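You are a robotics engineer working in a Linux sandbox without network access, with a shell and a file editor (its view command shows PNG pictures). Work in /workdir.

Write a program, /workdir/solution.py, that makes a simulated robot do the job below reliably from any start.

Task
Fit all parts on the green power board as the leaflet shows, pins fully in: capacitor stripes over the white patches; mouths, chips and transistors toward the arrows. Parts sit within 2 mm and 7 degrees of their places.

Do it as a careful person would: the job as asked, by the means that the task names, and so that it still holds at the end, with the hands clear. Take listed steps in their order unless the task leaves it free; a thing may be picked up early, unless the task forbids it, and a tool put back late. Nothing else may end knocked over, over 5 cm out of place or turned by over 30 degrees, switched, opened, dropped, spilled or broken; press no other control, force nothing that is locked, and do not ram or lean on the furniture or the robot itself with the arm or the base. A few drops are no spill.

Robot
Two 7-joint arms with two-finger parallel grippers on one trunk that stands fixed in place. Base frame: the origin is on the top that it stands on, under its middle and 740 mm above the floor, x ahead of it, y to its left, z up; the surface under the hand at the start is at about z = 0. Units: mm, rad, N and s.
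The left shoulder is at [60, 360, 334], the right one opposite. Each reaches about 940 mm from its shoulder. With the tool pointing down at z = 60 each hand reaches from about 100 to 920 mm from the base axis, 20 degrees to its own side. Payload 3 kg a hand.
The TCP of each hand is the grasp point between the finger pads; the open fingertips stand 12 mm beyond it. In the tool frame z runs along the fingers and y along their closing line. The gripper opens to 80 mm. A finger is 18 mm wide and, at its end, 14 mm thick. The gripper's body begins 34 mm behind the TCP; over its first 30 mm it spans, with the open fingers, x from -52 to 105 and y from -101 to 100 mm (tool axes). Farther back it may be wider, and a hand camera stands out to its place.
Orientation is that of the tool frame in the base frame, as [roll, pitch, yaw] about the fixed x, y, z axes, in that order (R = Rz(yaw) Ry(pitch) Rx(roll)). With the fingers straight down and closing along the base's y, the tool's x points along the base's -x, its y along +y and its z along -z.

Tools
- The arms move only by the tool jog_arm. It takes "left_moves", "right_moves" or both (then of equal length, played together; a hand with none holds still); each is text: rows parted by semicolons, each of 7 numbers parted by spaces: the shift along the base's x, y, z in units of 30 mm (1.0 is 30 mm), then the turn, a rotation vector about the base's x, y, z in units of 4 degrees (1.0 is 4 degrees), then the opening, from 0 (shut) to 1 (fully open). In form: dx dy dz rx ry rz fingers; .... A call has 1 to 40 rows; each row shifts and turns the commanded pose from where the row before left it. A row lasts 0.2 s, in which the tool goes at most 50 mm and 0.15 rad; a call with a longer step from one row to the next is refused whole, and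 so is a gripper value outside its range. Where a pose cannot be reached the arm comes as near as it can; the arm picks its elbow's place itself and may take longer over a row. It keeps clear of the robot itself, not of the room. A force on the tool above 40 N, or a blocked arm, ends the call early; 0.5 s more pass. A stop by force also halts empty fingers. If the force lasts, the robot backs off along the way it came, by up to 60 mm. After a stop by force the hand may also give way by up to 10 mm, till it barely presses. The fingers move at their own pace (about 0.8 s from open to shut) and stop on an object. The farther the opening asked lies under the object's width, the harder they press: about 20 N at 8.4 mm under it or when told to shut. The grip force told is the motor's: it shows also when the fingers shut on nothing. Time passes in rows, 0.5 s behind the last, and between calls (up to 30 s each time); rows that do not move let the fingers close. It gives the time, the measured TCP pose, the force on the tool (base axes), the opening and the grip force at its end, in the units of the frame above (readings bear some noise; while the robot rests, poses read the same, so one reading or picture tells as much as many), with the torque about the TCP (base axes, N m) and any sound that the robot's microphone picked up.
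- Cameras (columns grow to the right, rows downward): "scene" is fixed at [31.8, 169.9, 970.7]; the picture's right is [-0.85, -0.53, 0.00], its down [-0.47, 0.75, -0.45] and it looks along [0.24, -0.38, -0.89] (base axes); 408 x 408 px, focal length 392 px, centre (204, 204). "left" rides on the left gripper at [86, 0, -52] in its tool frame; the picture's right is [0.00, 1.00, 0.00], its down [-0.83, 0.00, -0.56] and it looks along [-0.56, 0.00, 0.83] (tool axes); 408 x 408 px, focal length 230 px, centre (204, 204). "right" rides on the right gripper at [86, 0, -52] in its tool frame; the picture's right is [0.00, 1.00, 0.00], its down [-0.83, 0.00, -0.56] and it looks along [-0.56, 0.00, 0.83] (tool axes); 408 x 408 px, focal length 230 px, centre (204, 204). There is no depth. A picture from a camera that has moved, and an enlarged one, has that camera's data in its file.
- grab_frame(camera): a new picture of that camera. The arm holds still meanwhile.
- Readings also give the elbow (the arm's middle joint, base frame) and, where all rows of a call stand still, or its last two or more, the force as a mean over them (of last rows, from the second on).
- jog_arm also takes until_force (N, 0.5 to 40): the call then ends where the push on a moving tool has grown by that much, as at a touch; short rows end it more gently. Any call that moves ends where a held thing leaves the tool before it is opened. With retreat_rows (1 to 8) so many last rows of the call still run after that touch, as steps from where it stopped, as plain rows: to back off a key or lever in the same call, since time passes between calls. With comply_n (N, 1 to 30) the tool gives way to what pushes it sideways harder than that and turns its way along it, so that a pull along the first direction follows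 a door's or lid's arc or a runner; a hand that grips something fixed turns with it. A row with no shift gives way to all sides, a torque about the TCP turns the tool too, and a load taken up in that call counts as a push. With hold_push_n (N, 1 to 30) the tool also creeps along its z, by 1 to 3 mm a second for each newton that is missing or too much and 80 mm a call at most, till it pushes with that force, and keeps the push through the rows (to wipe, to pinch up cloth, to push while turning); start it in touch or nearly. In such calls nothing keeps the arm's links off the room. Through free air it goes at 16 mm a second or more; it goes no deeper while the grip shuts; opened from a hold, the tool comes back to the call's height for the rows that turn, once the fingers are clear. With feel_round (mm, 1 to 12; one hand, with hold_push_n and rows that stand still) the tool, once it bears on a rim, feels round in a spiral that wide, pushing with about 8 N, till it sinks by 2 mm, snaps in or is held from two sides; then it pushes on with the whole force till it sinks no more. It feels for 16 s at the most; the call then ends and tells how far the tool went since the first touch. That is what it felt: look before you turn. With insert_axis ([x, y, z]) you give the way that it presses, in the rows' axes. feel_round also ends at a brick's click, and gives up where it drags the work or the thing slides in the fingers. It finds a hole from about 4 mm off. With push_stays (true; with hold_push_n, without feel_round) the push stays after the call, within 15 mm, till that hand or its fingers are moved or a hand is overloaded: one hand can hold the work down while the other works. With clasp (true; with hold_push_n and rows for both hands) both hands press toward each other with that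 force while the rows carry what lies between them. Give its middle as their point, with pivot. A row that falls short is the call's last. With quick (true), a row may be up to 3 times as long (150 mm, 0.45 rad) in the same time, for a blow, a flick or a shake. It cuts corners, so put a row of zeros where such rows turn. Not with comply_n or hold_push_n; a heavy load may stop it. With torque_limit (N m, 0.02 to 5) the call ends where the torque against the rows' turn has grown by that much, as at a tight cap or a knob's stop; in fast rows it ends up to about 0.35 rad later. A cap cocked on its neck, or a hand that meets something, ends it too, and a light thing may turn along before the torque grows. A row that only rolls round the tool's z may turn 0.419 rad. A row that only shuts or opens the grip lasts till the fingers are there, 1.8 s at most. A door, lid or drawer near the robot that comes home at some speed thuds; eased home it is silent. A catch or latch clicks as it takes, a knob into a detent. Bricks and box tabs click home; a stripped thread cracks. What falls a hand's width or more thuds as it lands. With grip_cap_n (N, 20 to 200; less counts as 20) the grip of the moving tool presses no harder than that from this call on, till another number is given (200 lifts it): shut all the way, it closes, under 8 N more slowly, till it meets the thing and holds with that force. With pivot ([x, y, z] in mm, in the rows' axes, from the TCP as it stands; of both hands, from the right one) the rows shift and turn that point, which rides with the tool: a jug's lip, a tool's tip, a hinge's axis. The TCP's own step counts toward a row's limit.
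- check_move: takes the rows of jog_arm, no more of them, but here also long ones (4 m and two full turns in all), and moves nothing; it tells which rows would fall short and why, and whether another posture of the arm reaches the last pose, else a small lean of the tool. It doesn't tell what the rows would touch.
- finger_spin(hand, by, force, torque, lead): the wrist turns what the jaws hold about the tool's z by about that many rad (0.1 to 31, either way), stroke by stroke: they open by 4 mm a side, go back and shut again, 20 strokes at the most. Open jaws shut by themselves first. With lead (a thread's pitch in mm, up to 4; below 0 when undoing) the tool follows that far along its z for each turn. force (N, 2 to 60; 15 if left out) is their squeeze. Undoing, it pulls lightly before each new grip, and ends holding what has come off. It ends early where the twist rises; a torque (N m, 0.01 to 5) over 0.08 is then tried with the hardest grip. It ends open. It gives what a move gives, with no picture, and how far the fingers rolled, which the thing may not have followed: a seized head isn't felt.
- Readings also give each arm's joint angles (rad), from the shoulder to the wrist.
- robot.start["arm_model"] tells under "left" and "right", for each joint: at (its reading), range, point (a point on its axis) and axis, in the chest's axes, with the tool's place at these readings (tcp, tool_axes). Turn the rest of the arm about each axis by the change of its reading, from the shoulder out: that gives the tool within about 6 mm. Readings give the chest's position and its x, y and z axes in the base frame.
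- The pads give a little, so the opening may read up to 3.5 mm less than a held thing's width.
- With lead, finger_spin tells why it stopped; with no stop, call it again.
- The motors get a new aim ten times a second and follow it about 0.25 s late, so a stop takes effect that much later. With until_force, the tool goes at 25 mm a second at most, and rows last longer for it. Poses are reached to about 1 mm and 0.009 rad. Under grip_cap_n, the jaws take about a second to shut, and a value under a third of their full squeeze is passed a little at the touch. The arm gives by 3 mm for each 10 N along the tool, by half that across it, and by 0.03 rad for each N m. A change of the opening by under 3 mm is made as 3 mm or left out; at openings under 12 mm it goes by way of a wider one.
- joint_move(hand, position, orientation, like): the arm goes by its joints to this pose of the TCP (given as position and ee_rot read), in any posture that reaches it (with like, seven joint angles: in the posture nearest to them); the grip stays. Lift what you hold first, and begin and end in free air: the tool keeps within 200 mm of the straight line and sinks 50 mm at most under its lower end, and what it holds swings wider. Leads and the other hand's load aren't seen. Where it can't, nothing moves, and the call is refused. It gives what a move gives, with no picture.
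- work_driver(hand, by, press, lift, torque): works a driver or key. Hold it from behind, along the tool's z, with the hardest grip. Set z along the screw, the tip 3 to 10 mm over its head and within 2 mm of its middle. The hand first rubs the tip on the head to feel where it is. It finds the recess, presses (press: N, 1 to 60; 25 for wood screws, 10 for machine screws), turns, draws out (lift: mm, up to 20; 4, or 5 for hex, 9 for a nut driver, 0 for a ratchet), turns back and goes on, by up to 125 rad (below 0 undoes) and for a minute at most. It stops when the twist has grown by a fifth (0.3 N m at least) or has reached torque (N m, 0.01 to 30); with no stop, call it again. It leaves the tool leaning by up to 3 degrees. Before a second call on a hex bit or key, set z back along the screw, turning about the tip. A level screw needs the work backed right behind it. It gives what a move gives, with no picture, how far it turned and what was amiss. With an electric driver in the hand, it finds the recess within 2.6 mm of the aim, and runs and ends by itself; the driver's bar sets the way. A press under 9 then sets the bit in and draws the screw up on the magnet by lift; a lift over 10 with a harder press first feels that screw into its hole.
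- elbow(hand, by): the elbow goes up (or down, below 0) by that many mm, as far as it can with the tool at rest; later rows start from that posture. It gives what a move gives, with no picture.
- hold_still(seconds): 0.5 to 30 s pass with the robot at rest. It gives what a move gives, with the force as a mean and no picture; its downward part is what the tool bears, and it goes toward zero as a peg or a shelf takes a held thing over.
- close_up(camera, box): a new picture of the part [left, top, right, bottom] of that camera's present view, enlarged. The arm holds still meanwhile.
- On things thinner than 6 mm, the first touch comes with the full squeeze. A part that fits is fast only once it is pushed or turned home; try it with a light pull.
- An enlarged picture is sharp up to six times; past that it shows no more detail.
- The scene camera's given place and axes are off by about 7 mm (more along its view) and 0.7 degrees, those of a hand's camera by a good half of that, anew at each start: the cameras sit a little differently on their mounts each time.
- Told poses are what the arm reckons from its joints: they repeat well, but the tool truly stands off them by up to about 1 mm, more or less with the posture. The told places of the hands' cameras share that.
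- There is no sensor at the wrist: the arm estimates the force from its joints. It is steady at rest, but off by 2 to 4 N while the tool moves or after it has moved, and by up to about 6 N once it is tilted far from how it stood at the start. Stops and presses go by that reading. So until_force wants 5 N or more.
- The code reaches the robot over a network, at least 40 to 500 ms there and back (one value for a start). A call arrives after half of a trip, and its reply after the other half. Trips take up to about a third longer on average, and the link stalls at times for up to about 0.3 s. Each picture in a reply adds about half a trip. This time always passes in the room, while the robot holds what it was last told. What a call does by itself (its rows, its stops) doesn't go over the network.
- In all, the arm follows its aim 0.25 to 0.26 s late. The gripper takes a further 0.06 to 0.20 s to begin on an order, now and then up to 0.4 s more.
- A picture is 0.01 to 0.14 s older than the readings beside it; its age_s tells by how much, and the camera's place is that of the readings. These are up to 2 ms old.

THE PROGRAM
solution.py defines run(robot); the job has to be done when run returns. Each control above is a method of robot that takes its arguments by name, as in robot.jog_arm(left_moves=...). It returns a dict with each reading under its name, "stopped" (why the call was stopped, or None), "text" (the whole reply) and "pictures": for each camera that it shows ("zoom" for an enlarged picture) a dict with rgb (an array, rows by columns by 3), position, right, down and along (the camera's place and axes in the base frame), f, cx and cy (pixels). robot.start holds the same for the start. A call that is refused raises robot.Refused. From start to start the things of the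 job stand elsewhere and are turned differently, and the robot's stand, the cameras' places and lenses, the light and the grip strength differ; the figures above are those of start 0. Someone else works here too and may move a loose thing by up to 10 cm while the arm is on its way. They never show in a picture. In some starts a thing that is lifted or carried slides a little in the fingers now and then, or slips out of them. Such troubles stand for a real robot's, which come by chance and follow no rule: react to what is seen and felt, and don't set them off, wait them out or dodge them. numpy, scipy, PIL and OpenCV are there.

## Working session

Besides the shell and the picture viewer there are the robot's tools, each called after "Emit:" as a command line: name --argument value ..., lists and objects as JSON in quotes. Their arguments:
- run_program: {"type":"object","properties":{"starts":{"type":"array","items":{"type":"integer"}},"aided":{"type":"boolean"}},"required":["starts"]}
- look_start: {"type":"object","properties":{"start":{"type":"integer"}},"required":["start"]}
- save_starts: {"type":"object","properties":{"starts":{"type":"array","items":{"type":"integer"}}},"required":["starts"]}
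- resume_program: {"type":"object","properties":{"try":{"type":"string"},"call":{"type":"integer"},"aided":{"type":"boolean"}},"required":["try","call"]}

Start 0 reads:
t: 0.0
left_position: [548.2, -47.9, 352.2]
left_ee_rot: [3.142, 0.0, -3.14]
left_wrist_force: [0.0, 0.0, 0.0]
left_moment: [0.0, 0.0, 0.0]
left_finger_gap: 79.9
left_grip_force: 0.1
left_joint angles: [0.618, 0.258, 0.087, 1.677, -0.024, 1.208, 0.712]
left_elbow: [186.0, 261.0, 619.0]
right_position: [69.3, -779.6, 243.8]
right_ee_rot: [3.141, 0.0, -3.14]
right_wrist_force: [0.0, 0.0, 0.0]
right_moment: [0.0, 0.0, 0.0]
right_finger_gap: 79.9
right_grip_force: 0.1
right_joint angles: [-1.564, -0.257, 0.016, 2.602, 0.005, 0.796, -1.555]
right_elbow: [60.8, -360.3, 661.0]
chest position: [0.1, 0.0, 334.0]
chest axes: [[1.0, 0.0004, 0.0], [-0.0004, 1.0, 0.0], [0.0, 0.0, 1.0]]
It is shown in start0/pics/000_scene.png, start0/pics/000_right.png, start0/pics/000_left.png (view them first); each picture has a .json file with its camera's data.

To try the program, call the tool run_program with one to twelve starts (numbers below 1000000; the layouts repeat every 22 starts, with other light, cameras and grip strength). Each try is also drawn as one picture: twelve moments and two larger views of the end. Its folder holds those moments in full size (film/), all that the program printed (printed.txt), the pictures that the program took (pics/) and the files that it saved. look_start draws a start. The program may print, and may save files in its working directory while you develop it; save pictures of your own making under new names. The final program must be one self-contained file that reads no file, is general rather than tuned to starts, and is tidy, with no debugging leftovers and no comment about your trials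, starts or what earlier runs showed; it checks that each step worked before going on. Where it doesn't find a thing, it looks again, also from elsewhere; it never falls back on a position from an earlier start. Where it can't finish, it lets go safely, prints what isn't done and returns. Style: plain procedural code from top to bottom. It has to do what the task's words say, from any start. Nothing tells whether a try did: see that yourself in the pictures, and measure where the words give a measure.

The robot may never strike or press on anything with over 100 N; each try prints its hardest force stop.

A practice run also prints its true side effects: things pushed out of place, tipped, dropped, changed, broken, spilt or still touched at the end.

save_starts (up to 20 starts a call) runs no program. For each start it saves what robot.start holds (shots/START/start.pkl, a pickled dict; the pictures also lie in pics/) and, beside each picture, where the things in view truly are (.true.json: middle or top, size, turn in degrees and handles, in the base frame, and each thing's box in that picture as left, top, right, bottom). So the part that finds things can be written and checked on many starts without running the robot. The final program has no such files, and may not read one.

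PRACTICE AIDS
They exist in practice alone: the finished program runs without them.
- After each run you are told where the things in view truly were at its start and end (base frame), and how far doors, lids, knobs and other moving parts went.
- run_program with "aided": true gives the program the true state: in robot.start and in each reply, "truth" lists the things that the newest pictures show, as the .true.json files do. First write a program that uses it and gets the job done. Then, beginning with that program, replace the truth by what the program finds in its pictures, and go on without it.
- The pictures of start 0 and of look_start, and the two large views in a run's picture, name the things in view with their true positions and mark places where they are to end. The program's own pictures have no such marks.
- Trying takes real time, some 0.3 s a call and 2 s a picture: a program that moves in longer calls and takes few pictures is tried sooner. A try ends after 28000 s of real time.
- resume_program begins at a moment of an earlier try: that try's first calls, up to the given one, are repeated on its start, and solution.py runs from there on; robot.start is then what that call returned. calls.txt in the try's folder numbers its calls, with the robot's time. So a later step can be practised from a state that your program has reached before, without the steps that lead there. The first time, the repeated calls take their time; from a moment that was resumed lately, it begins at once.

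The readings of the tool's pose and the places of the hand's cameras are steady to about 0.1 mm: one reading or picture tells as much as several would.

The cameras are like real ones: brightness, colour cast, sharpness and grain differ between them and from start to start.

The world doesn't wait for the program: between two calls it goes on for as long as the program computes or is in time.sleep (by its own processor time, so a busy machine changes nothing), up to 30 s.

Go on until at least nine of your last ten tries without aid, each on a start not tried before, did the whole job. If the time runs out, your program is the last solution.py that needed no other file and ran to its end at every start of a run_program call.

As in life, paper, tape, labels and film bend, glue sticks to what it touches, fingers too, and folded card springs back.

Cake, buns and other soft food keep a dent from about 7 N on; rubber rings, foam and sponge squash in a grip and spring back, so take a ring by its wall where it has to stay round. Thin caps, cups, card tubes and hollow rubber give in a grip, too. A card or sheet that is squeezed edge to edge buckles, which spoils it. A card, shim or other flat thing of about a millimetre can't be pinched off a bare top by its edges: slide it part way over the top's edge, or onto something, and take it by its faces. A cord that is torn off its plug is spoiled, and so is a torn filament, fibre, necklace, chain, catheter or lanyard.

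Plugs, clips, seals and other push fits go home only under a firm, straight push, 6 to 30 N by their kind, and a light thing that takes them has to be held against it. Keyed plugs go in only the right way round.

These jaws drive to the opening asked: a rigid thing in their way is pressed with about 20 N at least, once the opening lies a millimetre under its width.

```bash
cd /workdir; ls -laR . | head -50; for f in start0/pics/*.json; do echo $f; cat $f; echo; done; nproc; free -g; python3 -V; pip list 2>/dev/null
```

```text
.:
total 16
drwxr-xr-x  4 agent agent 4096 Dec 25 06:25 .
drwxr-xr-x 22 root  root  4096 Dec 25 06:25 ..
drwxr-xr-x  2 agent agent 4096 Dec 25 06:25 pics
drwxr-xr-x  3 agent agent 4096 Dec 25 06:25 start0

./pics:
total 8
drwxr-xr-x 2 agent agent 4096 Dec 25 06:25 .
drwxr-xr-x 4 agent agent 4096 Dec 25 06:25 ..

./start0:
total 12
drwxr-xr-x 3 agent agent 4096 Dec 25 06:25 .
drwxr-xr-x 4 agent agent 4096 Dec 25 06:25 ..
drwxr-xr-x 2 agent agent 4096 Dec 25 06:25 pics

./start0/pics:
total 752
drwxr-xr-x 2 agent agent   4096 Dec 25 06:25 .
drwxr-xr-x 3 agent agent   4096 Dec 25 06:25 ..
-rw-r--r-- 1 agent agent    194 Jan  1  1970 000_left.json
-rw-r--r-- 1 agent agent 280240 Jan  1  1970 000_left.png
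-rw-r--r-- 1 agent agent    195 Jan  1  1970 000_right.json
-rw-r--r-- 1 agent agent 179857 Jan  1  1970 000_right.png
-rw-r--r-- 1 agent agent    195 Jan  1  1970 000_scene.json
-rw-r--r-- 1 agent agent 284691 Jan  1  1970 000_scene.png
start0/pics/000_left.json
{"position": [461.1, -47.6, 405.5], "right": [-0.0007, 1.0, -0.0011], "down": [0.8272, 0.0011, 0.5619], "along": [0.5619, -0.0005, -0.8272], "f": 229.8, "cx": 204.0, "cy": 204.0, "age_s": 0.033}
start0/pics/000_right.json
{"position": [-16.9, -780.4, 296.4], "right": [-0.0012, 1.0, -0.0011], "down": [0.8273, 0.0015, 0.5618], "along": [0.5618, -0.0002, -0.8273], "f": 229.8, "cx": 204.0, "cy": 204.0, "age_s": 0.028}
start0/pics/000_scene.json
{"position": [31.8, 169.9, 970.7], "right": [-0.8464, -0.5326, 0.0], "down": [-0.4749, 0.7546, -0.4529], "along": [0.2412, -0.3833, -0.8916], "f": 391.6, "cx": 204.0, "cy": 204.0, "age_s": 0.053}
2
               total        used        free      shared  buff/cache   available
Mem:               3           0           3           0           0           3
Swap:              0           0           0
Python 3.13.15
```

View /workdir/start0/pics/000_scene.png

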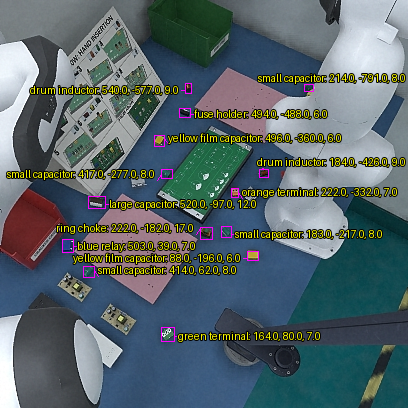

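View /workdir/start0/pics/000_left.png

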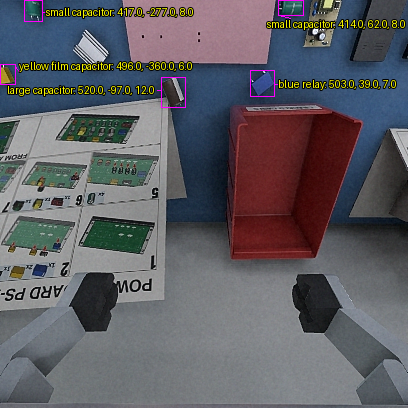

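View /workdir/start0/pics/000_right.png

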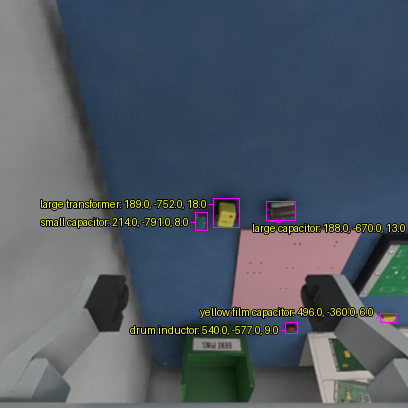

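Emit:
save_starts --starts '[0,1,2,3,4,5,6,7,8,9,10,11]'

```text
shots/0: start.pkl, pics/000_scene.true.json, pics/000_right.true.json, pics/000_left.true.json
shots/1: start.pkl, pics/000_scene.true.json, pics/000_right.true.json, pics/000_left.true.json
shots/2: start.pkl, pics/000_scene.true.json, pics/000_right.true.json, pics/000_left.true.json
shots/3: start.pkl, pics/000_scene.true.json, pics/000_right.true.json, pics/000_left.true.json
shots/4: start.pkl, pics/000_scene.true.json, pics/000_right.true.json, pics/000_left.true.json
shots/5: start.pkl, pics/000_scene.true.json, pics/000_right.true.json, pics/000_left.true.json
shots/6: start.pkl, pics/000_scene.true.json, pics/000_right.true.json, pics/000_left.true.json
shots/7: start.pkl, pics/000_scene.true.json, pics/000_right.true.json, pics/000_left.true.json
shots/8: start.pkl, pics/000_scene.true.json, pics/000_right.true.json, pics/000_left.true.json
shots/9: start.pkl, pics/000_scene.true.json, pics/000_right.true.json, pics/000_left.true.json
shots/10: start.pkl, pics/000_scene.true.json, pics/000_right.true.json, pics/000_left.true.json
shots/11: start.pkl, pics/000_scene.true.json, pics/000_right.true.json, pics/000_left.true.json
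```

Emit:
look_start --start 1

```text
t: 0.0
left_position: [560.1, 125.4, 329.9]
left_ee_rot: [-3.141, 0.0, 3.141]
left_wrist_force: [0.0, 0.0, 0.0]
left_moment: [0.0, 0.0, 0.0]
left_finger_gap: 79.9
left_grip_force: 0.1
left_joint angles: [0.339, 0.017, 0.099, 2.054, -0.002, 1.07, 0.44]
left_elbow: [140.1, 323.0, 649.0]
right_position: [523.3, -298.8, 260.9]
right_ee_rot: [3.142, 0.0, 3.14]
right_wrist_force: [0.0, 0.0, 0.0]
right_moment: [0.0, 0.0, 0.0]
right_finger_gap: 79.9
right_grip_force: 0.1
right_joint angles: [0.052, -0.145, 0.079, 2.433, 0.014, 0.853, 0.124]
right_elbow: [95.1, -352.2, 659.0]
chest position: [0.2, 0.0, 334.1]
chest axes: [[1.0, 0.0, 0.0], [0.0, 1.0, 0.0], [0.0, 0.0, 1.0]]
pictures: runs/002_start1/pics/000_scene.png, runs/002_start1/pics/000_right.png, runs/002_start1/pics/000_left.png
```

```bash
cd /workdir; ls -R shots/0; cat shots/0/pics/000_scene.true.json; echo; python3 -c "
import pickle
d=pickle.load(open('shots/0/start.pkl','rb'))
for k,v in d.items():
    if k!='pictures': print(k,':',v)
print({k:{a:(b if a!='rgb' else b.shape) for a,b in v.items()} for k,v in d['pictures'].items()})
"; python3 -c "
import numpy, scipy, cv2, PIL; print(numpy.__version__, scipy.__version__, cv2.__version__, PIL.__version__)"; python3 -c "import matplotlib"; python3 -c "import torch"; python3 -c "import sklearn"; which gcc g++ cc
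```

```text
shots/0:
pics
start.pkl

shots/0/pics:
000_left.json
000_left.png
000_left.true.json
000_right.json
000_right.png
000_right.true.json
000_scene.json
000_scene.png
000_scene.true.json
{"time_s": 0.0, "things": [{"name": "fuse holder", "centre": [494.0, -488.0, 6.0], "size": [32.0, 12.0, 22.0], "yaw": 4.0, "tilt": 90, "foot_top_z": [0.0, 12.0], "box": [179, 108, 190, 117]}, {"name": "yellow film capacitor", "centre": [496.0, -360.0, 6.0], "size": [26.0, 11.0, 24.0], "yaw": 97.0, "tilt": 90, "foot_top_z": [0.0, 11.0], "box": [154, 135, 164, 146]}, {"name": "yellow film capacitor", "centre": [88.0, -196.0, 6.0], "size": [26.0, 11.0, 24.0], "yaw": 30.0, "tilt": 90, "foot_top_z": [0.0, 11.0], "box": [247, 251, 258, 260]}, {"name": "blue relay", "centre": [503.0, 39.0, 7.0], "size": [29.0, 13.0, 26.0], "yaw": -52.0, "tilt": 90, "foot_top_z": [0.0, 13.0], "box": [62, 239, 73, 252]}, {"name": "green terminal", "centre": [164.0, 80.0, 7.0], "size": [24.0, 13.0, 24.0], "yaw": 70.0, "tilt": 90, "foot_top_z": [0.0, 13.0], "box": [161, 327, 174, 341]}, {"name": "orange terminal", "centre": [222.0, -332.0, 7.0], "size": [16.0, 13.0, 24.0], "yaw": 40.0, "tilt": 90, "foot_top_z": [0.0, 13.0], "box": [231, 188, 238, 197]}, {"name": "drum inductor", "centre": [540.0, -577.0, 9.0], "size": [18.0, 18.0, 26.0], "yaw": 44.0, "tilt": 90, "foot_top_z": [0.0, 18.0], "box": [185, 83, 191, 93]}, {"name": "drum inductor", "centre": [184.0, -426.0, 9.0], "size": [18.0, 18.0, 26.0], "yaw": -37.0, "tilt": 90, "foot_top_z": [0.0, 18.0], "box": [259, 169, 268, 177]}, {"name": "small capacitor", "centre": [214.0, -791.0, 8.0], "size": [16.0, 16.0, 30.0], "yaw": -111.0, "tilt": 90, "foot_top_z": [0.0, 16.0], "box": [304, 84, 313, 91]}, {"name": "small capacitor", "centre": [183.0, -217.0, 8.0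], "size": [16.0, 16.0, 30.0], "yaw": 68.0, "tilt": 90, "foot_top_z": [0.0, 16.0], "box": [221, 226, 231, 237]}, {"name": "small capacitor", "centre": [417.0, -277.0, 8.0], "size": [16.0, 16.0, 30.0], "yaw": -106.0, "tilt": 90, "foot_top_z": [0.0, 16.0], "box": [161, 169, 172, 178]}, {"name": "small capacitor", "centre": [414.0, 62.0, 8.0], "size": [16.0, 16.0, 30.0], "yaw": -179.0, "tilt": 90, "foot_top_z": [-3.0, 19.0], "box": [83, 266, 94, 277]}, {"name": "ring choke", "centre": [222.0, -182.0, 17.0], "size": [28.0, 18.0, 33.0], "yaw": -169.0, "tilt": 0, "foot_top_z": [0.0, 33.0], "box": [200, 227, 212, 239]}, {"name": "large transformer", "centre": [189.0, -752.0, 18.0], "size": [36.0, 34.0, 35.0], "yaw": -99.0, "tilt": 0, "foot_top_z": [0.0, 35.0]}, {"name": "large capacitor", "centre": [520.0, -97.0, 12.0], "size": [25.0, 25.0, 40.0], "yaw": 110.0, "tilt": 90, "foot_top_z": [-4.0, 29.0], "box": [88, 196, 105, 208]}, {"name": "large capacitor", "centre": [188.0, -670.0, 13.0], "size": [25.0, 25.0, 40.0], "yaw": 22.0, "tilt": 90, "foot_top_z": [0.0, 25.0]}]}
stopped : None
text : t: 0.0
left_position: [548.2, -47.9, 352.2]
left_ee_rot: [3.142, 0.0, -3.14]
left_wrist_force: [0.0, 0.0, 0.0]
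left_moment: [0.0, 0.0, 0.0]
left_finger_gap: 79.9
left_grip_force: 0.1
left_joint angles: [0.618, 0.258, 0.087, 1.677, -0.024, 1.208, 0.712]
left_elbow: [186.0, 261.0, 619.0]
right_position: [69.3, -779.6, 243.8]
right_ee_rot: [3.141, 0.0, -3.14]
right_wrist_force: [0.0, 0.0, 0.0]
right_moment: [0.0, 0.0, 0.0]
right_finger_gap: 79.9
right_grip_force: 0.1
right_joint angles: [-1.564, -0.257, 0.016, 2.602, 0.005, 0.796, -1.555]
right_elbow: [60.8, -360.3, 661.0]
chest position: [0.1, 0.0, 334.0]
chest axes: [[1.0, 0.0004, 0.0], [-0.0004, 1.0, 0.0], [0.0, 0.0, 1.0]]
t : 0.0
left_position : [548.2, -47.9, 352.2]
left_ee_rot : [3.142, 0.0, -3.14]
left_wrist_force : [0.0, 0.0, 0.0]
left_moment : [0.0, 0.0, 0.0]
left_finger_gap : 79.9
left_grip_force : 0.1
left_joint angles : [0.618, 0.258, 0.087, 1.677, -0.024, 1.208, 0.712]
left_elbow : [186.0, 261.0, 619.0]
right_position : [69.3, -779.6, 243.8]
right_ee_rot : [3.141, 0.0, -3.14]
right_wrist_force : [0.0, 0.0, 0.0]
right_moment : [0.0, 0.0, 0.0]
right_finger_gap : 79.9
right_grip_force : 0.1
right_joint angles : [-1.564, -0.257, 0.016, 2.602, 0.005, 0.796, -1.555]
right_elbow : [60.8, -360.3, 661.0]
chest position : [0.1, 0.0, 334.0]
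chest axes : [[1.0, 0.0004, 0.0], [-0.0004, 1.0, 0.0], [0.0, 0.0, 1.0]]
arm_model : {'left': {'at': [0.61785, 0.25796, 0.08796, 1.67726, -0.02391, 1.20742, 0.71192], 'range': [[-2.86234, 2.86234], [-1.72788, 1.72788], [-2.86234, 2.86234], [0.10472, 3.03687], [-2.86234, 2.86234], [-0.57596, 3.12414], [-3.64774, 2.07694]], 'point': [[60.0, 360.0, 0.0], [60.0, 360.0, 0.0], [125.7, 313.3, 305.6], [186.3, 261.4, 284.6], [481.7, 9.4, 225.2], [481.7, 9.4, 225.2], [548.3, -48.1, 118.2]], 'axis': [[0.0, 0.0, -1.0], [0.5793, 0.8151, 0.0], [-0.2079, 0.1478, -0.9669], [0.6463, 0.7628, -0.0224], [-0.708, 0.6103, 0.3554], [0.6529, 0.7575, 0.0], [0.0, 0.0, 1.0]], 'slides': [False, False, False, False, False, False, False], 'tcp': [548.3, -48.1, 18.2], 'tool_axes': [[-1.0, -0.0005, 0.0], [-0.0005, 1.0, 0.0], [0.0, 0.0, -1.0]]}, 'right': {'at': [-1.56434, -0.25604, 0.01518, 2.60229, 0.00506, 0.79587, -1.55439], 'range': [[-2.86234, 2.86234], [-1.72788, 1.72788], [-2.86234, 2.86234], [0.10472, 3.03687], [-2.86234, 2.86234], [-0.57596, 3.12414], [-3.64774, 2.07694]], 'point': [[60.0, -360.0, 0.0], [60.0, -360.0, 0.0], [59.5, -280.0, 305.7], [61.3, -359.7, 326.6], [67.5, -691.7, 116.8], [67.5, -691.7, 116.8], [69.0, -779.6, 9.7]], 'axis': [[0.0, 0.0, 1.0], [1.0, 0.0065, 0.0], [-0.0016, 0.2533, 0.9674], [0.9998, 0.0212, -0.0039], [0.0125, -0.7141, -0.6999], [0.9998, 0.0177, -0.0003], [-0.0003, 0.0004, -1.0]], 'slides': [False, False, False, False, False, False, False], 'tcp': [69.0, -779.6, -90.3], 'tool_axes': [[-1.0, -0.0013, 0.0003], [-0.0013, 1.0, 0.0004], [-0.0003, 0.0004, -1.0]]}}
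{'scene': {'position': array([ 31.8, 169.9, 970.7]), 'right': array([-0.8464, -0.5326,  0.    ]), 'down': array([-0.4749,  0.7546, -0.4529]), 'along': array([ 0.2412, -0.3833, -0.8916]), 'f': 391.6, 'cx': 204.0, 'cy': 204.0, 'age_s': 0.053, 'rgb': (408, 408, 3)}, 'right': {'position': array([ -16.9, -780.4,  296.4]), 'right': array([-0.0012,  1.    , -0.0011]), 'down': array([0.8273, 0.0015, 0.5618]), 'along': array([ 5.618e-01, -2.000e-04, -8.273e-01]), 'f': 229.8, 'cx': 204.0, 'cy': 204.0, 'age_s': 0.028, 'rgb': (408, 408, 3)}, 'left': {'position': array([461.1, -47.6, 405.5]), 'right': array([-7.0e-04,  1.0e+00, -1.1e-03]), 'down': array([0.8272, 0.0011, 0.5619]), 'along': array([ 5.619e-01, -5.000e-04, -8.272e-01]), 'f': 229.8, 'cx': 204.0, 'cy': 204.0, 'age_s': 0.033, 'rgb': (408, 408, 3)}}
2.3.5 1.16.1 4.12.0 12.3.0Traceback (most recent call last):
  File "<string>", line 1, in <module>
    import matplotlib
ModuleNotFoundError: No module named 'matplotlib'
Traceback (most recent call last):
  File "<string>", line 1, in <module>
    import torch
ModuleNotFoundError: No module named 'torch'
Traceback (most recent call last):
  File "<string>", line 1, in <module>
    import sklearn
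ModuleNotFoundError: No module named 'sklearn'
which: no gcc in (/usr/local/sbin:/usr/local/bin:/usr/sbin:/usr/bin:/sbin:/bin)
which: no g++ in (/usr/local/sbin:/usr/local/bin:/usr/sbin:/usr/bin:/sbin:/bin)
which: no cc in (/usr/local/sbin:/usr/local/bin:/usr/sbin:/usr/bin:/sbin:/bin)
```

View /workdir/runs/002_start1/pics/000_scene.png

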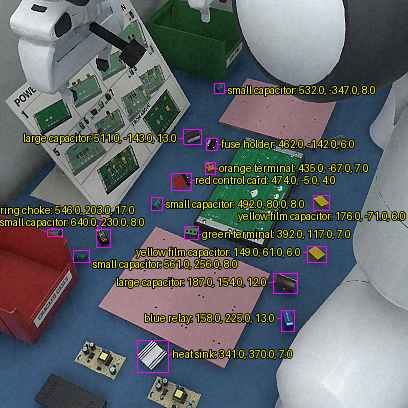

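Emit:
save_starts --starts '[12,13,14,15,16,17,18,19,20,21]'

```text
shots/12: start.pkl, pics/000_scene.true.json, pics/000_right.true.json, pics/000_left.true.json
shots/13: start.pkl, pics/000_scene.true.json, pics/000_right.true.json, pics/000_left.true.json
shots/14: start.pkl, pics/000_scene.true.json, pics/000_right.true.json, pics/000_left.true.json
shots/15: start.pkl, pics/000_scene.true.json, pics/000_right.true.json, pics/000_left.true.json
shots/16: start.pkl, pics/000_scene.true.json, pics/000_right.true.json, pics/000_left.true.json
shots/17: start.pkl, pics/000_scene.true.json, pics/000_right.true.json, pics/000_left.true.json
shots/18: start.pkl, pics/000_scene.true.json, pics/000_right.true.json, pics/000_left.true.json
shots/19: start.pkl, pics/000_scene.true.json, pics/000_right.true.json, pics/000_left.true.json
shots/20: start.pkl, pics/000_scene.true.json, pics/000_right.true.json, pics/000_left.true.json
shots/21: start.pkl, pics/000_scene.true.json, pics/000_right.true.json, pics/000_left.true.json
```

```bash
cd /workdir; cat > /tmp/ls.py <<'E'
import json,glob,sys
for s in map(int,sys.argv[1:]):
    T={}
    for c in ['scene','left','right']:
        d=json.load(open(f'shots/{s}/pics/000_{c}.true.json'))
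        for t in d['things']:
            T[(t['name'],tuple(t['centre']))]=t
        ex={k:v for k,v in d.items() if k not in('things','time_s')}
        if ex: print(ex)
    print('--',s,len(T))
    for k,t in sorted(T.items()):
        print('  ',{a:b for a,b in t.items() if a!='box'})
E
python3 /tmp/ls.py 1 2 3 4
```

```text
-- 1 16
   {'name': 'blue relay', 'centre': [158.0, 225.0, 13.0], 'size': [29.0, 13.0, 26.0], 'yaw': -58.0, 'tilt': 0, 'foot_top_z': [0.0, 26.0]}
   {'name': 'drum inductor', 'centre': [382.0, -443.0, 9.0], 'size': [18.0, 18.0, 26.0], 'yaw': 110.0, 'tilt': 90, 'foot_top_z': [0.0, 18.0]}
   {'name': 'fuse holder', 'centre': [462.0, -142.0, 6.0], 'size': [32.0, 12.0, 22.0], 'yaw': -82.0, 'tilt': 90, 'foot_top_z': [0.0, 12.0]}
   {'name': 'green terminal', 'centre': [392.0, 117.0, 7.0], 'size': [24.0, 13.0, 24.0], 'yaw': -167.0, 'tilt': 90, 'foot_top_z': [0.0, 13.0]}
   {'name': 'heat sink', 'centre': [341.0, 370.0, 7.0], 'size': [34.0, 13.0, 40.0], 'yaw': 163.0, 'tilt': 90, 'foot_top_z': [0.0, 13.0]}
   {'name': 'large capacitor', 'centre': [187.0, 154.0, 12.0], 'size': [25.0, 25.0, 40.0], 'yaw': 88.0, 'tilt': 90, 'foot_top_z': [-5.0, 30.0]}
   {'name': 'large capacitor', 'centre': [511.0, -143.0, 13.0], 'size': [25.0, 25.0, 40.0], 'yaw': -31.0, 'tilt': 90, 'foot_top_z': [0.0, 25.0]}
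   {'name': 'orange terminal', 'centre': [435.0, -67.0, 7.0], 'size': [16.0, 13.0, 24.0], 'yaw': 48.0, 'tilt': 90, 'foot_top_z': [0.0, 13.0]}
   {'name': 'red control card', 'centre': [474.0, -5.0, 4.0], 'size': [38.0, 10.0, 38.0], 'yaw': 137.0, 'tilt': 97, 'foot_top_z': [-3.0, 11.0]}
   {'name': 'ring choke', 'centre': [546.0, 203.0, 17.0], 'size': [28.0, 18.0, 33.0], 'yaw': 143.0, 'tilt': 0, 'foot_top_z': [0.0, 33.0]}
   {'name': 'small capacitor', 'centre': [492.0, 80.0, 8.0], 'size': [16.0, 16.0, 30.0], 'yaw': 5.0, 'tilt': 90, 'foot_top_z': [0.0, 16.0]}
   {'name': 'small capacitor', 'centre': [532.0, -347.0, 8.0], 'size': [16.0, 16.0, 30.0], 'yaw': 125.0, 'tilt': 90, 'foot_top_z': [0.0, 16.0]}
   {'name': 'small capacitor', 'centre': [561.0, 256.0, 8.0], 'size': [16.0, 16.0, 30.0], 'yaw': 87.0, 'tilt': 90, 'foot_top_z': [0.0, 16.0]}
   {'name': 'small capacitor', 'centre': [640.0, 230.0, 8.0], 'size': [16.0, 16.0, 30.0], 'yaw': 134.0, 'tilt': 90, 'foot_top_z': [0.0, 16.0]}
   {'name': 'yellow film capacitor', 'centre': [149.0, 61.0, 6.0], 'size': [26.0, 11.0, 24.0], 'yaw': 151.0, 'tilt': 90, 'foot_top_z': [0.0, 11.0]}
   {'name': 'yellow film capacitor', 'centre': [176.0, -71.0, 6.0], 'size': [26.0, 11.0, 24.0], 'yaw': 144.0, 'tilt': 90, 'foot_top_z': [0.0, 11.0]}
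-- 2 16
   {'name': 'blue relay', 'centre': [95.0, -92.0, 13.0], 'size': [29.0, 13.0, 26.0], 'yaw': -32.0, 'tilt': 0, 'foot_top_z': [0.0, 26.0]}
   {'name': 'drum inductor', 'centre': [324.0, -309.0, 9.0], 'size': [18.0, 18.0, 26.0], 'yaw': -174.0, 'tilt': 90, 'foot_top_z': [-2.0, 19.0]}
   {'name': 'drum inductor', 'centre': [460.0, -145.0, 9.0], 'size': [18.0, 18.0, 26.0], 'yaw': -75.0, 'tilt': 90, 'foot_top_z': [0.0, 18.0]}
   {'name': 'fuse holder', 'centre': [341.0, -611.0, 6.0], 'size': [32.0, 12.0, 22.0], 'yaw': -93.0, 'tilt': 90, 'foot_top_z': [0.0, 12.0]}
   {'name': 'green terminal', 'centre': [488.0, -144.0, 7.0], 'size': [24.0, 13.0, 24.0], 'yaw': -173.0, 'tilt': 90, 'foot_top_z': [0.0, 13.0]}
   {'name': 'large capacitor', 'centre': [511.0, 232.0, 12.0], 'size': [25.0, 25.0, 40.0], 'yaw': 111.0, 'tilt': 90, 'foot_top_z': [-5.0, 30.0]}
   {'name': 'large transformer', 'centre': [506.0, -210.0, 18.0], 'size': [36.0, 34.0, 35.0], 'yaw': -90.0, 'tilt': 0, 'foot_top_z': [0.0, 35.0]}
   {'name': 'orange terminal', 'centre': [177.0, -165.0, 7.0], 'size': [16.0, 13.0, 24.0], 'yaw': 3.0, 'tilt': 90, 'foot_top_z': [0.0, 13.0]}
   {'name': 'red control card', 'centre': [443.0, -211.0, 4.0], 'size': [38.0, 10.0, 38.0], 'yaw': -158.0, 'tilt': 97, 'foot_top_z': [-3.0, 11.0]}
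   {'name': 'ring choke', 'centre': [457.0, -64.0, 17.0], 'size': [28.0, 18.0, 33.0], 'yaw': 161.0, 'tilt': 0, 'foot_top_z': [0.0, 33.0]}
   {'name': 'small capacitor', 'centre': [85.0, 54.0, 8.0], 'size': [16.0, 16.0, 30.0], 'yaw': -172.0, 'tilt': 90, 'foot_top_z': [0.0, 16.0]}
   {'name': 'small capacitor', 'centre': [184.0, 275.0, 8.0], 'size': [16.0, 16.0, 30.0], 'yaw': -12.0, 'tilt': 90, 'foot_top_z': [0.0, 16.0]}
   {'name': 'small capacitor', 'centre': [236.0, -544.0, 8.0], 'size': [16.0, 16.0, 30.0], 'yaw': 114.0, 'tilt': 90, 'foot_top_z': [-3.0, 19.0]}
   {'name': 'small capacitor', 'centre': [465.0, 8.0, 8.0], 'size': [16.0, 16.0, 30.0], 'yaw': -159.0, 'tilt': 90, 'foot_top_z': [0.0, 16.0]}
   {'name': 'yellow film capacitor', 'centre': [145.0, -248.0, 6.0], 'size': [26.0, 11.0, 24.0], 'yaw': -128.0, 'tilt': 90, 'foot_top_z': [0.0, 11.0]}
   {'name': 'yellow film capacitor', 'centre': [180.0, -45.0, 6.0], 'size': [26.0, 11.0, 24.0], 'yaw': -119.0, 'tilt': 90, 'foot_top_z': [0.0, 11.0]}
-- 3 16
   {'name': 'blue relay', 'centre': [522.0, -69.0, 13.0], 'size': [29.0, 13.0, 26.0], 'yaw': 20.0, 'tilt': 0, 'foot_top_z': [0.0, 26.0]}
   {'name': 'drum inductor', 'centre': [158.0, -473.0, 9.0], 'size': [18.0, 18.0, 26.0], 'yaw': -48.0, 'tilt': 90, 'foot_top_z': [0.0, 18.0]}
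   {'name': 'drum inductor', 'centre': [259.0, -641.0, 9.0], 'size': [18.0, 18.0, 26.0], 'yaw': -172.0, 'tilt': 90, 'foot_top_z': [-4.0, 21.0]}
   {'name': 'fuse holder', 'centre': [204.0, -272.0, 6.0], 'size': [32.0, 12.0, 22.0], 'yaw': -98.0, 'tilt': 90, 'foot_top_z': [0.0, 12.0]}
   {'name': 'green terminal', 'centre': [345.0, 184.0, 7.0], 'size': [24.0, 13.0, 24.0], 'yaw': 153.0, 'tilt': 90, 'foot_top_z': [0.0, 13.0]}
   {'name': 'large capacitor', 'centre': [450.0, -180.0, 13.0], 'size': [25.0, 25.0, 40.0], 'yaw': -33.0, 'tilt': 90, 'foot_top_z': [-3.0, 29.0]}
   {'name': 'large transformer', 'centre': [197.0, -352.0, 18.0], 'size': [36.0, 34.0, 35.0], 'yaw': 35.0, 'tilt': 0, 'foot_top_z': [0.0, 35.0]}
   {'name': 'orange terminal', 'centre': [405.0, -321.0, 12.0], 'size': [16.0, 13.0, 24.0], 'yaw': 73.0, 'tilt': 5, 'foot_top_z': [-1.0, 25.0]}
   {'name': 'red control card', 'centre': [491.0, -486.0, 9.0], 'size': [38.0, 10.0, 38.0], 'yaw': -111.0, 'tilt': 78, 'foot_top_z': [-1.0, 20.0]}
   {'name': 'ring choke', 'centre': [163.0, 146.0, 17.0], 'size': [28.0, 18.0, 33.0], 'yaw': -178.0, 'tilt': 0, 'foot_top_z': [0.0, 33.0]}
   {'name': 'small capacitor', 'centre': [465.0, -231.0, 8.0], 'size': [16.0, 16.0, 30.0], 'yaw': 5.0, 'tilt': 90, 'foot_top_z': [0.0, 16.0]}
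   {'name': 'small capacitor', 'centre': [479.0, -118.0, 8.0], 'size': [16.0, 16.0, 30.0], 'yaw': 38.0, 'tilt': 90, 'foot_top_z': [0.0, 16.0]}
   {'name': 'small capacitor', 'centre': [536.0, -25.0, 8.0], 'size': [16.0, 16.0, 30.0], 'yaw': 35.0, 'tilt': 90, 'foot_top_z': [0.0, 16.0]}
   {'name': 'small capacitor', 'centre': [549.0, -247.0, 8.0], 'size': [16.0, 16.0, 30.0], 'yaw': -76.0, 'tilt': 90, 'foot_top_z': [0.0, 16.0]}
   {'name': 'yellow film capacitor', 'centre': [202.0, -161.0, 6.0], 'size': [26.0, 11.0, 24.0], 'yaw': -162.0, 'tilt': 90, 'foot_top_z': [0.0, 11.0]}
   {'name': 'yellow film capacitor', 'centre': [571.0, 31.0, 6.0], 'size': [26.0, 11.0, 24.0], 'yaw': -41.0, 'tilt': 90, 'foot_top_z': [0.0, 11.0]}
-- 4 16
   {'name': 'blue relay', 'centre': [446.0, 174.0, 17.0], 'size': [29.0, 13.0, 26.0], 'yaw': -113.0, 'tilt': 0, 'foot_top_z': [4.0, 30.0]}
   {'name': 'drum inductor', 'centre': [445.0, -184.0, 9.0], 'size': [18.0, 18.0, 26.0], 'yaw': -166.0, 'tilt': 90, 'foot_top_z': [0.0, 18.0]}
   {'name': 'drum inductor', 'centre': [605.0, -396.0, 9.0], 'size': [18.0, 18.0, 26.0], 'yaw': -1.0, 'tilt': 90, 'foot_top_z': [0.0, 18.0]}
   {'name': 'fuse holder', 'centre': [265.0, -494.0, 15.0], 'size': [32.0, 12.0, 22.0], 'yaw': 112.0, 'tilt': 0, 'foot_top_z': [4.0, 26.0]}
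   {'name': 'green terminal', 'centre': [330.0, 271.0, 7.0], 'size': [24.0, 13.0, 24.0], 'yaw': -14.0, 'tilt': 90, 'foot_top_z': [0.0, 13.0]}
   {'name': 'large capacitor', 'centre': [267.0, 11.0, 20.0], 'size': [25.0, 25.0, 40.0], 'yaw': 73.0, 'tilt': 8, 'foot_top_z': [-2.0, 42.0]}
   {'name': 'large capacitor', 'centre': [503.0, -220.0, 13.0], 'size': [25.0, 25.0, 40.0], 'yaw': -77.0, 'tilt': 90, 'foot_top_z': [0.0, 25.0]}
   {'name': 'large transformer', 'centre': [489.0, -283.0, 18.0], 'size': [36.0, 34.0, 35.0], 'yaw': 152.0, 'tilt': 0, 'foot_top_z': [0.0, 35.0]}
   {'name': 'orange terminal', 'centre': [312.0, -306.0, 7.0], 'size': [16.0, 13.0, 24.0], 'yaw': 179.0, 'tilt': 90, 'foot_top_z': [0.0, 13.0]}
   {'name': 'red control card', 'centre': [320.0, -531.0, 10.0], 'size': [38.0, 10.0, 38.0], 'yaw': -76.0, 'tilt': 96, 'foot_top_z': [-4.0, 24.0]}
   {'name': 'ring choke', 'centre': [139.0, 149.0, 17.0], 'size': [28.0, 18.0, 33.0], 'yaw': 88.0, 'tilt': 0, 'foot_top_z': [0.0, 33.0]}
   {'name': 'small capacitor', 'centre': [136.0, 227.0, 8.0], 'size': [16.0, 16.0, 30.0], 'yaw': -82.0, 'tilt': 90, 'foot_top_z': [0.0, 16.0]}
   {'name': 'small capacitor', 'centre': [145.0, 82.0, 8.0], 'size': [16.0, 16.0, 30.0], 'yaw': 7.0, 'tilt': 90, 'foot_top_z': [0.0, 16.0]}
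   {'name': 'small capacitor', 'centre': [480.0, -559.0, 8.0], 'size': [16.0, 16.0, 30.0], 'yaw': 14.0, 'tilt': 90, 'foot_top_z': [0.0, 16.0]}
   {'name': 'yellow film capacitor', 'centre': [168.0, -129.0, 6.0], 'size': [26.0, 11.0, 24.0], 'yaw': -38.0, 'tilt': 90, 'foot_top_z': [0.0, 11.0]}
   {'name': 'yellow film capacitor', 'centre': [496.0, 246.0, 6.0], 'size': [26.0, 11.0, 24.0], 'yaw': 34.0, 'tilt': 90, 'foot_top_z': [0.0, 11.0]}
```

```bash
cd /workdir; mkdir -p v; python3 -c "
import cv2,numpy as np
for k in range(2):
    ims=[cv2.imread(f'shots/{s}/pics/000_scene.png') for s in range(12*k,min(22,12*k+12))]
    for i,im in enumerate(ims): cv2.putText(im,str(12*k+i),(5,25),0,0.9,(0,255,255),2)
    while len(ims)<12: ims.append(ims[0]*0)
    cv2.imwrite(f'v/all{k}.png',np.vstack([np.hstack(ims[4*r:4*r+4]) for r in range(3)]))
"; cat > /tmp/cnt.py <<'E'
import json,glob,sys,collections
mx={}
for s in range(22):
    T={}
    for c in ['scene','left','right']:
        d=json.load(open(f'shots/{s}/pics/000_{c}.true.json'))
        for t in d['things']:
            T[(t['name'],tuple(t['centre']))]=t
    c=collections.Counter(k[0] for k in T)
    for k,t in T.items():
        m=mx.setdefault(k[0],[0,t['size'],[]]); m[0]=max(m[0],c[k[0]]); m[2].append((t['tilt'],int(t['foot_top_z'][0])))
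for k,v in mx.items(): print(k,v[0],v[1],sorted(collections.Counter(v[2]).items()))
E
python3 /tmp/cnt.py
```

```text
fuse holder 1 [32.0, 12.0, 22.0] [((0, 3), 1), ((0, 4), 1), ((43, -3), 1), ((90, 0), 19)]
yellow film capacitor 2 [26.0, 11.0, 24.0] [((90, 0), 40), ((90, 8), 1), ((98, 0), 2)]
blue relay 1 [29.0, 13.0, 26.0] [((0, 0), 18), ((0, 4), 1), ((2, 3), 1), ((90, 0), 1)]
green terminal 1 [24.0, 13.0, 24.0] [((0, 4), 1), ((1, 4), 1), ((90, 0), 19)]
orange terminal 1 [16.0, 13.0, 24.0] [((0, 3), 1), ((5, -1), 1), ((90, 0), 19)]
drum inductor 2 [18.0, 18.0, 26.0] [((0, 4), 1), ((27, -4), 1), ((90, -4), 3), ((90, -3), 1), ((90, -2), 1), ((90, 0), 34)]
small capacitor 4 [16.0, 16.0, 30.0] [((0, 4), 2), ((4, -1), 1), ((90, -3), 7), ((90, -2), 4), ((90, -1), 3), ((90, 0), 69)]
ring choke 1 [28.0, 18.0, 33.0] [((0, 0), 19), ((1, 3), 1), ((4, 2), 1)]
large transformer 1 [36.0, 34.0, 35.0] [((0, 0), 15), ((0, 3), 1), ((3, 2), 1), ((7, 0), 1)]
large capacitor 2 [25.0, 25.0, 40.0] [((0, 4), 1), ((8, -2), 1), ((51, -5), 1), ((79, -1), 1), ((90, -5), 6), ((90, -4), 1), ((90, -3), 3), ((90, -2), 2), ((90, 0), 17)]
red control card 1 [38.0, 10.0, 38.0] [((7, -1), 1), ((78, -1), 1), ((83, -1), 1), ((96, -4), 1), ((97, -3), 15)]
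heat sink 2 [34.0, 13.0, 40.0] [((90, 0), 6)]
```

View /workdir/v/all0.png

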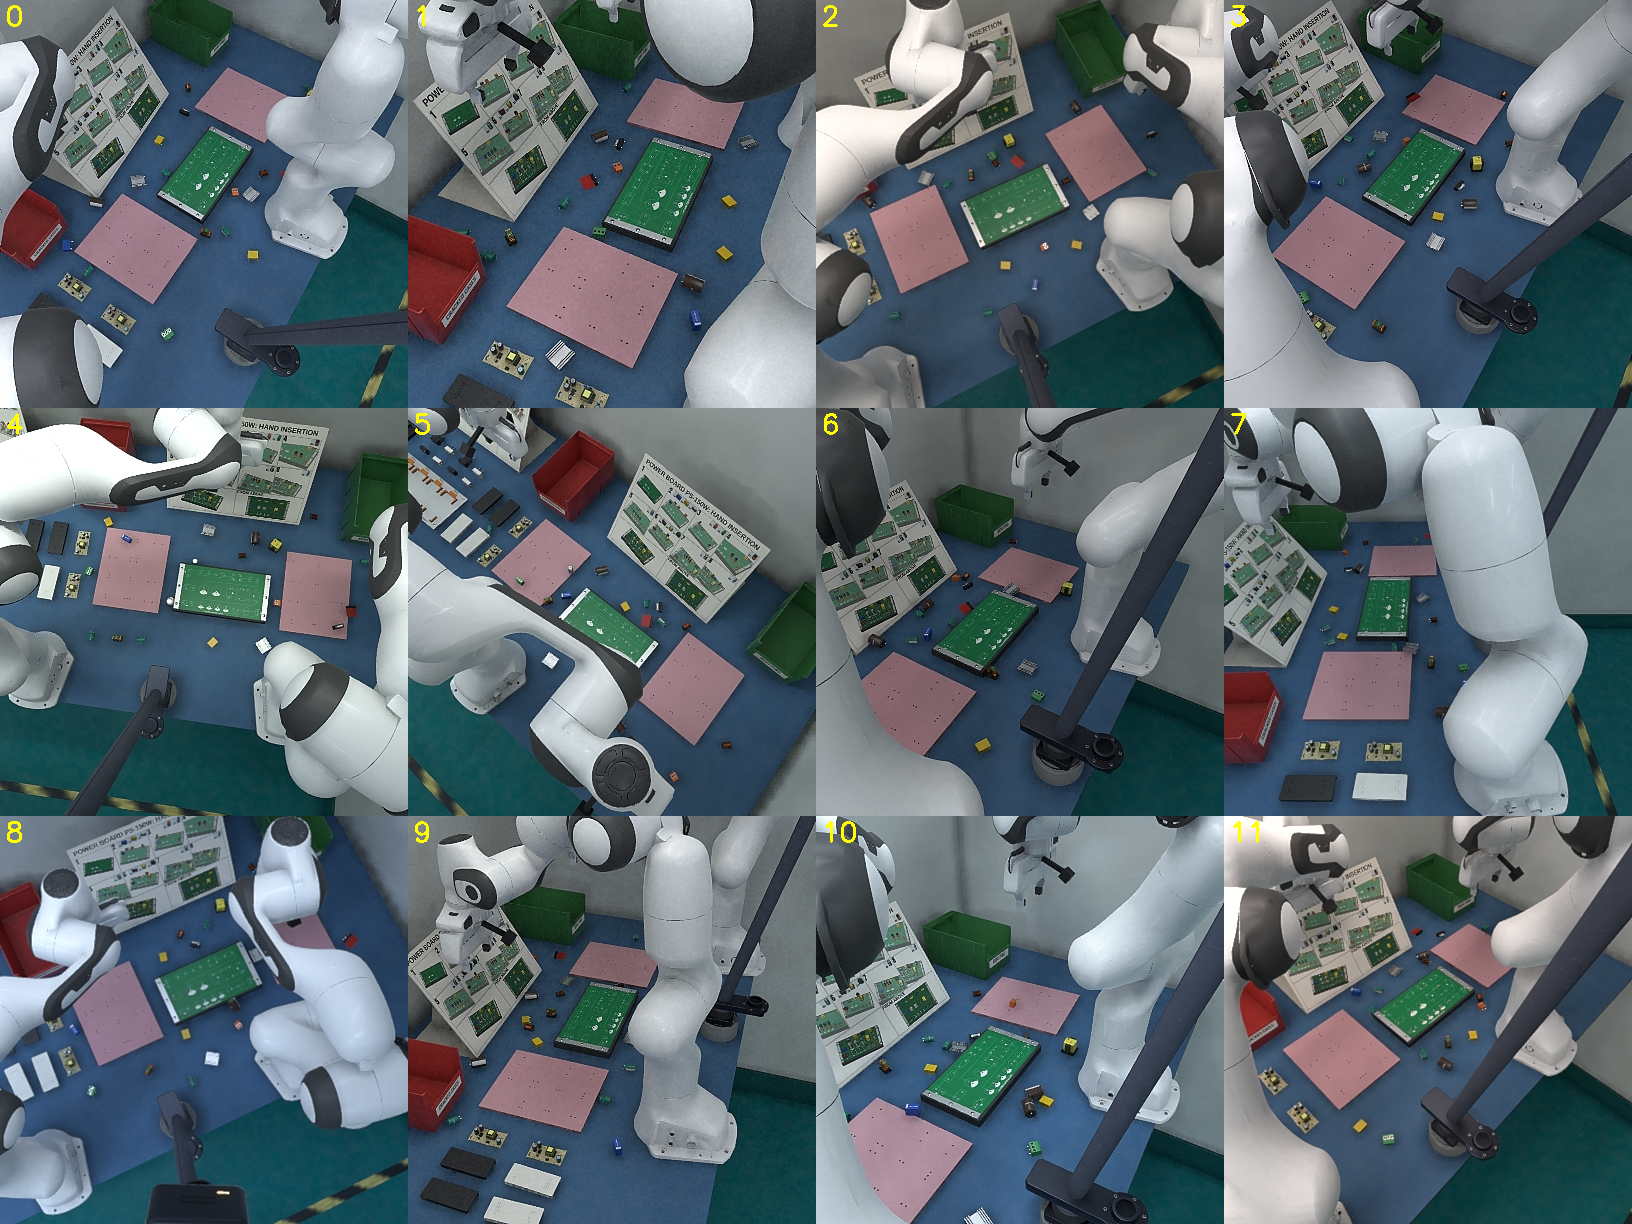

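View /workdir/v/all1.png

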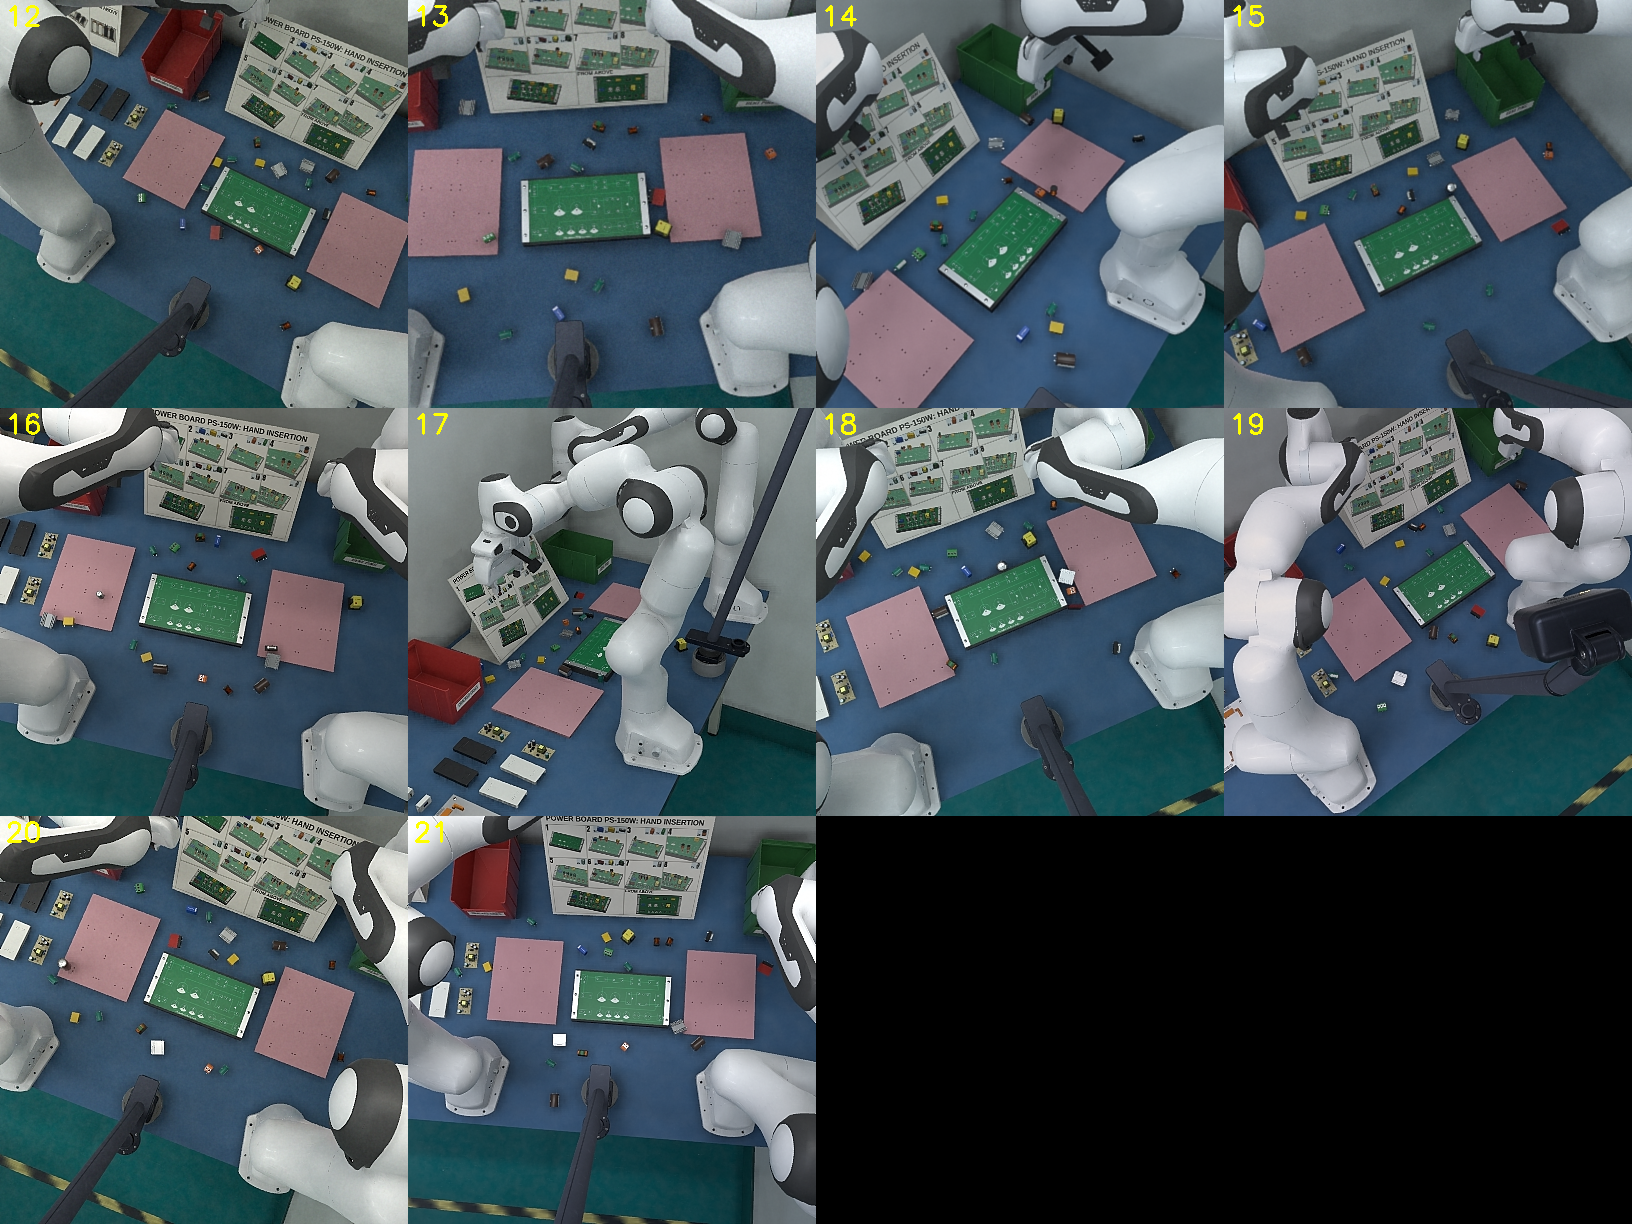

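```bash
cd /workdir; cat > solution.py <<'E'
import numpy as np, time, pickle
def run(robot):
    print([a for a in dir(robot) if not a.startswith('_')])
    s=robot.start
    print(s.get('truth'))
    for box in ([135,0,225,90],[215,0,305,90],[135,50,225,140],[215,50,305,140],[160,130,270,240]):
        r=robot.close_up(camera='scene',box=box)
        print(r['text'], {k:v['rgb'].shape for k,v in r['pictures'].items()})
    r=robot.jog_arm(left_moves='0 0 0.5 0 0 0 1')
    print(r['text'], r.keys(), {k:v['rgb'].shape for k,v in r['pictures'].items()})
    r=robot.check_move(left_moves='0 0 0.5 0 0 0 1; 30 0 0 0 0 0 1')
    print(r)
E
```

```text
(no output)
```

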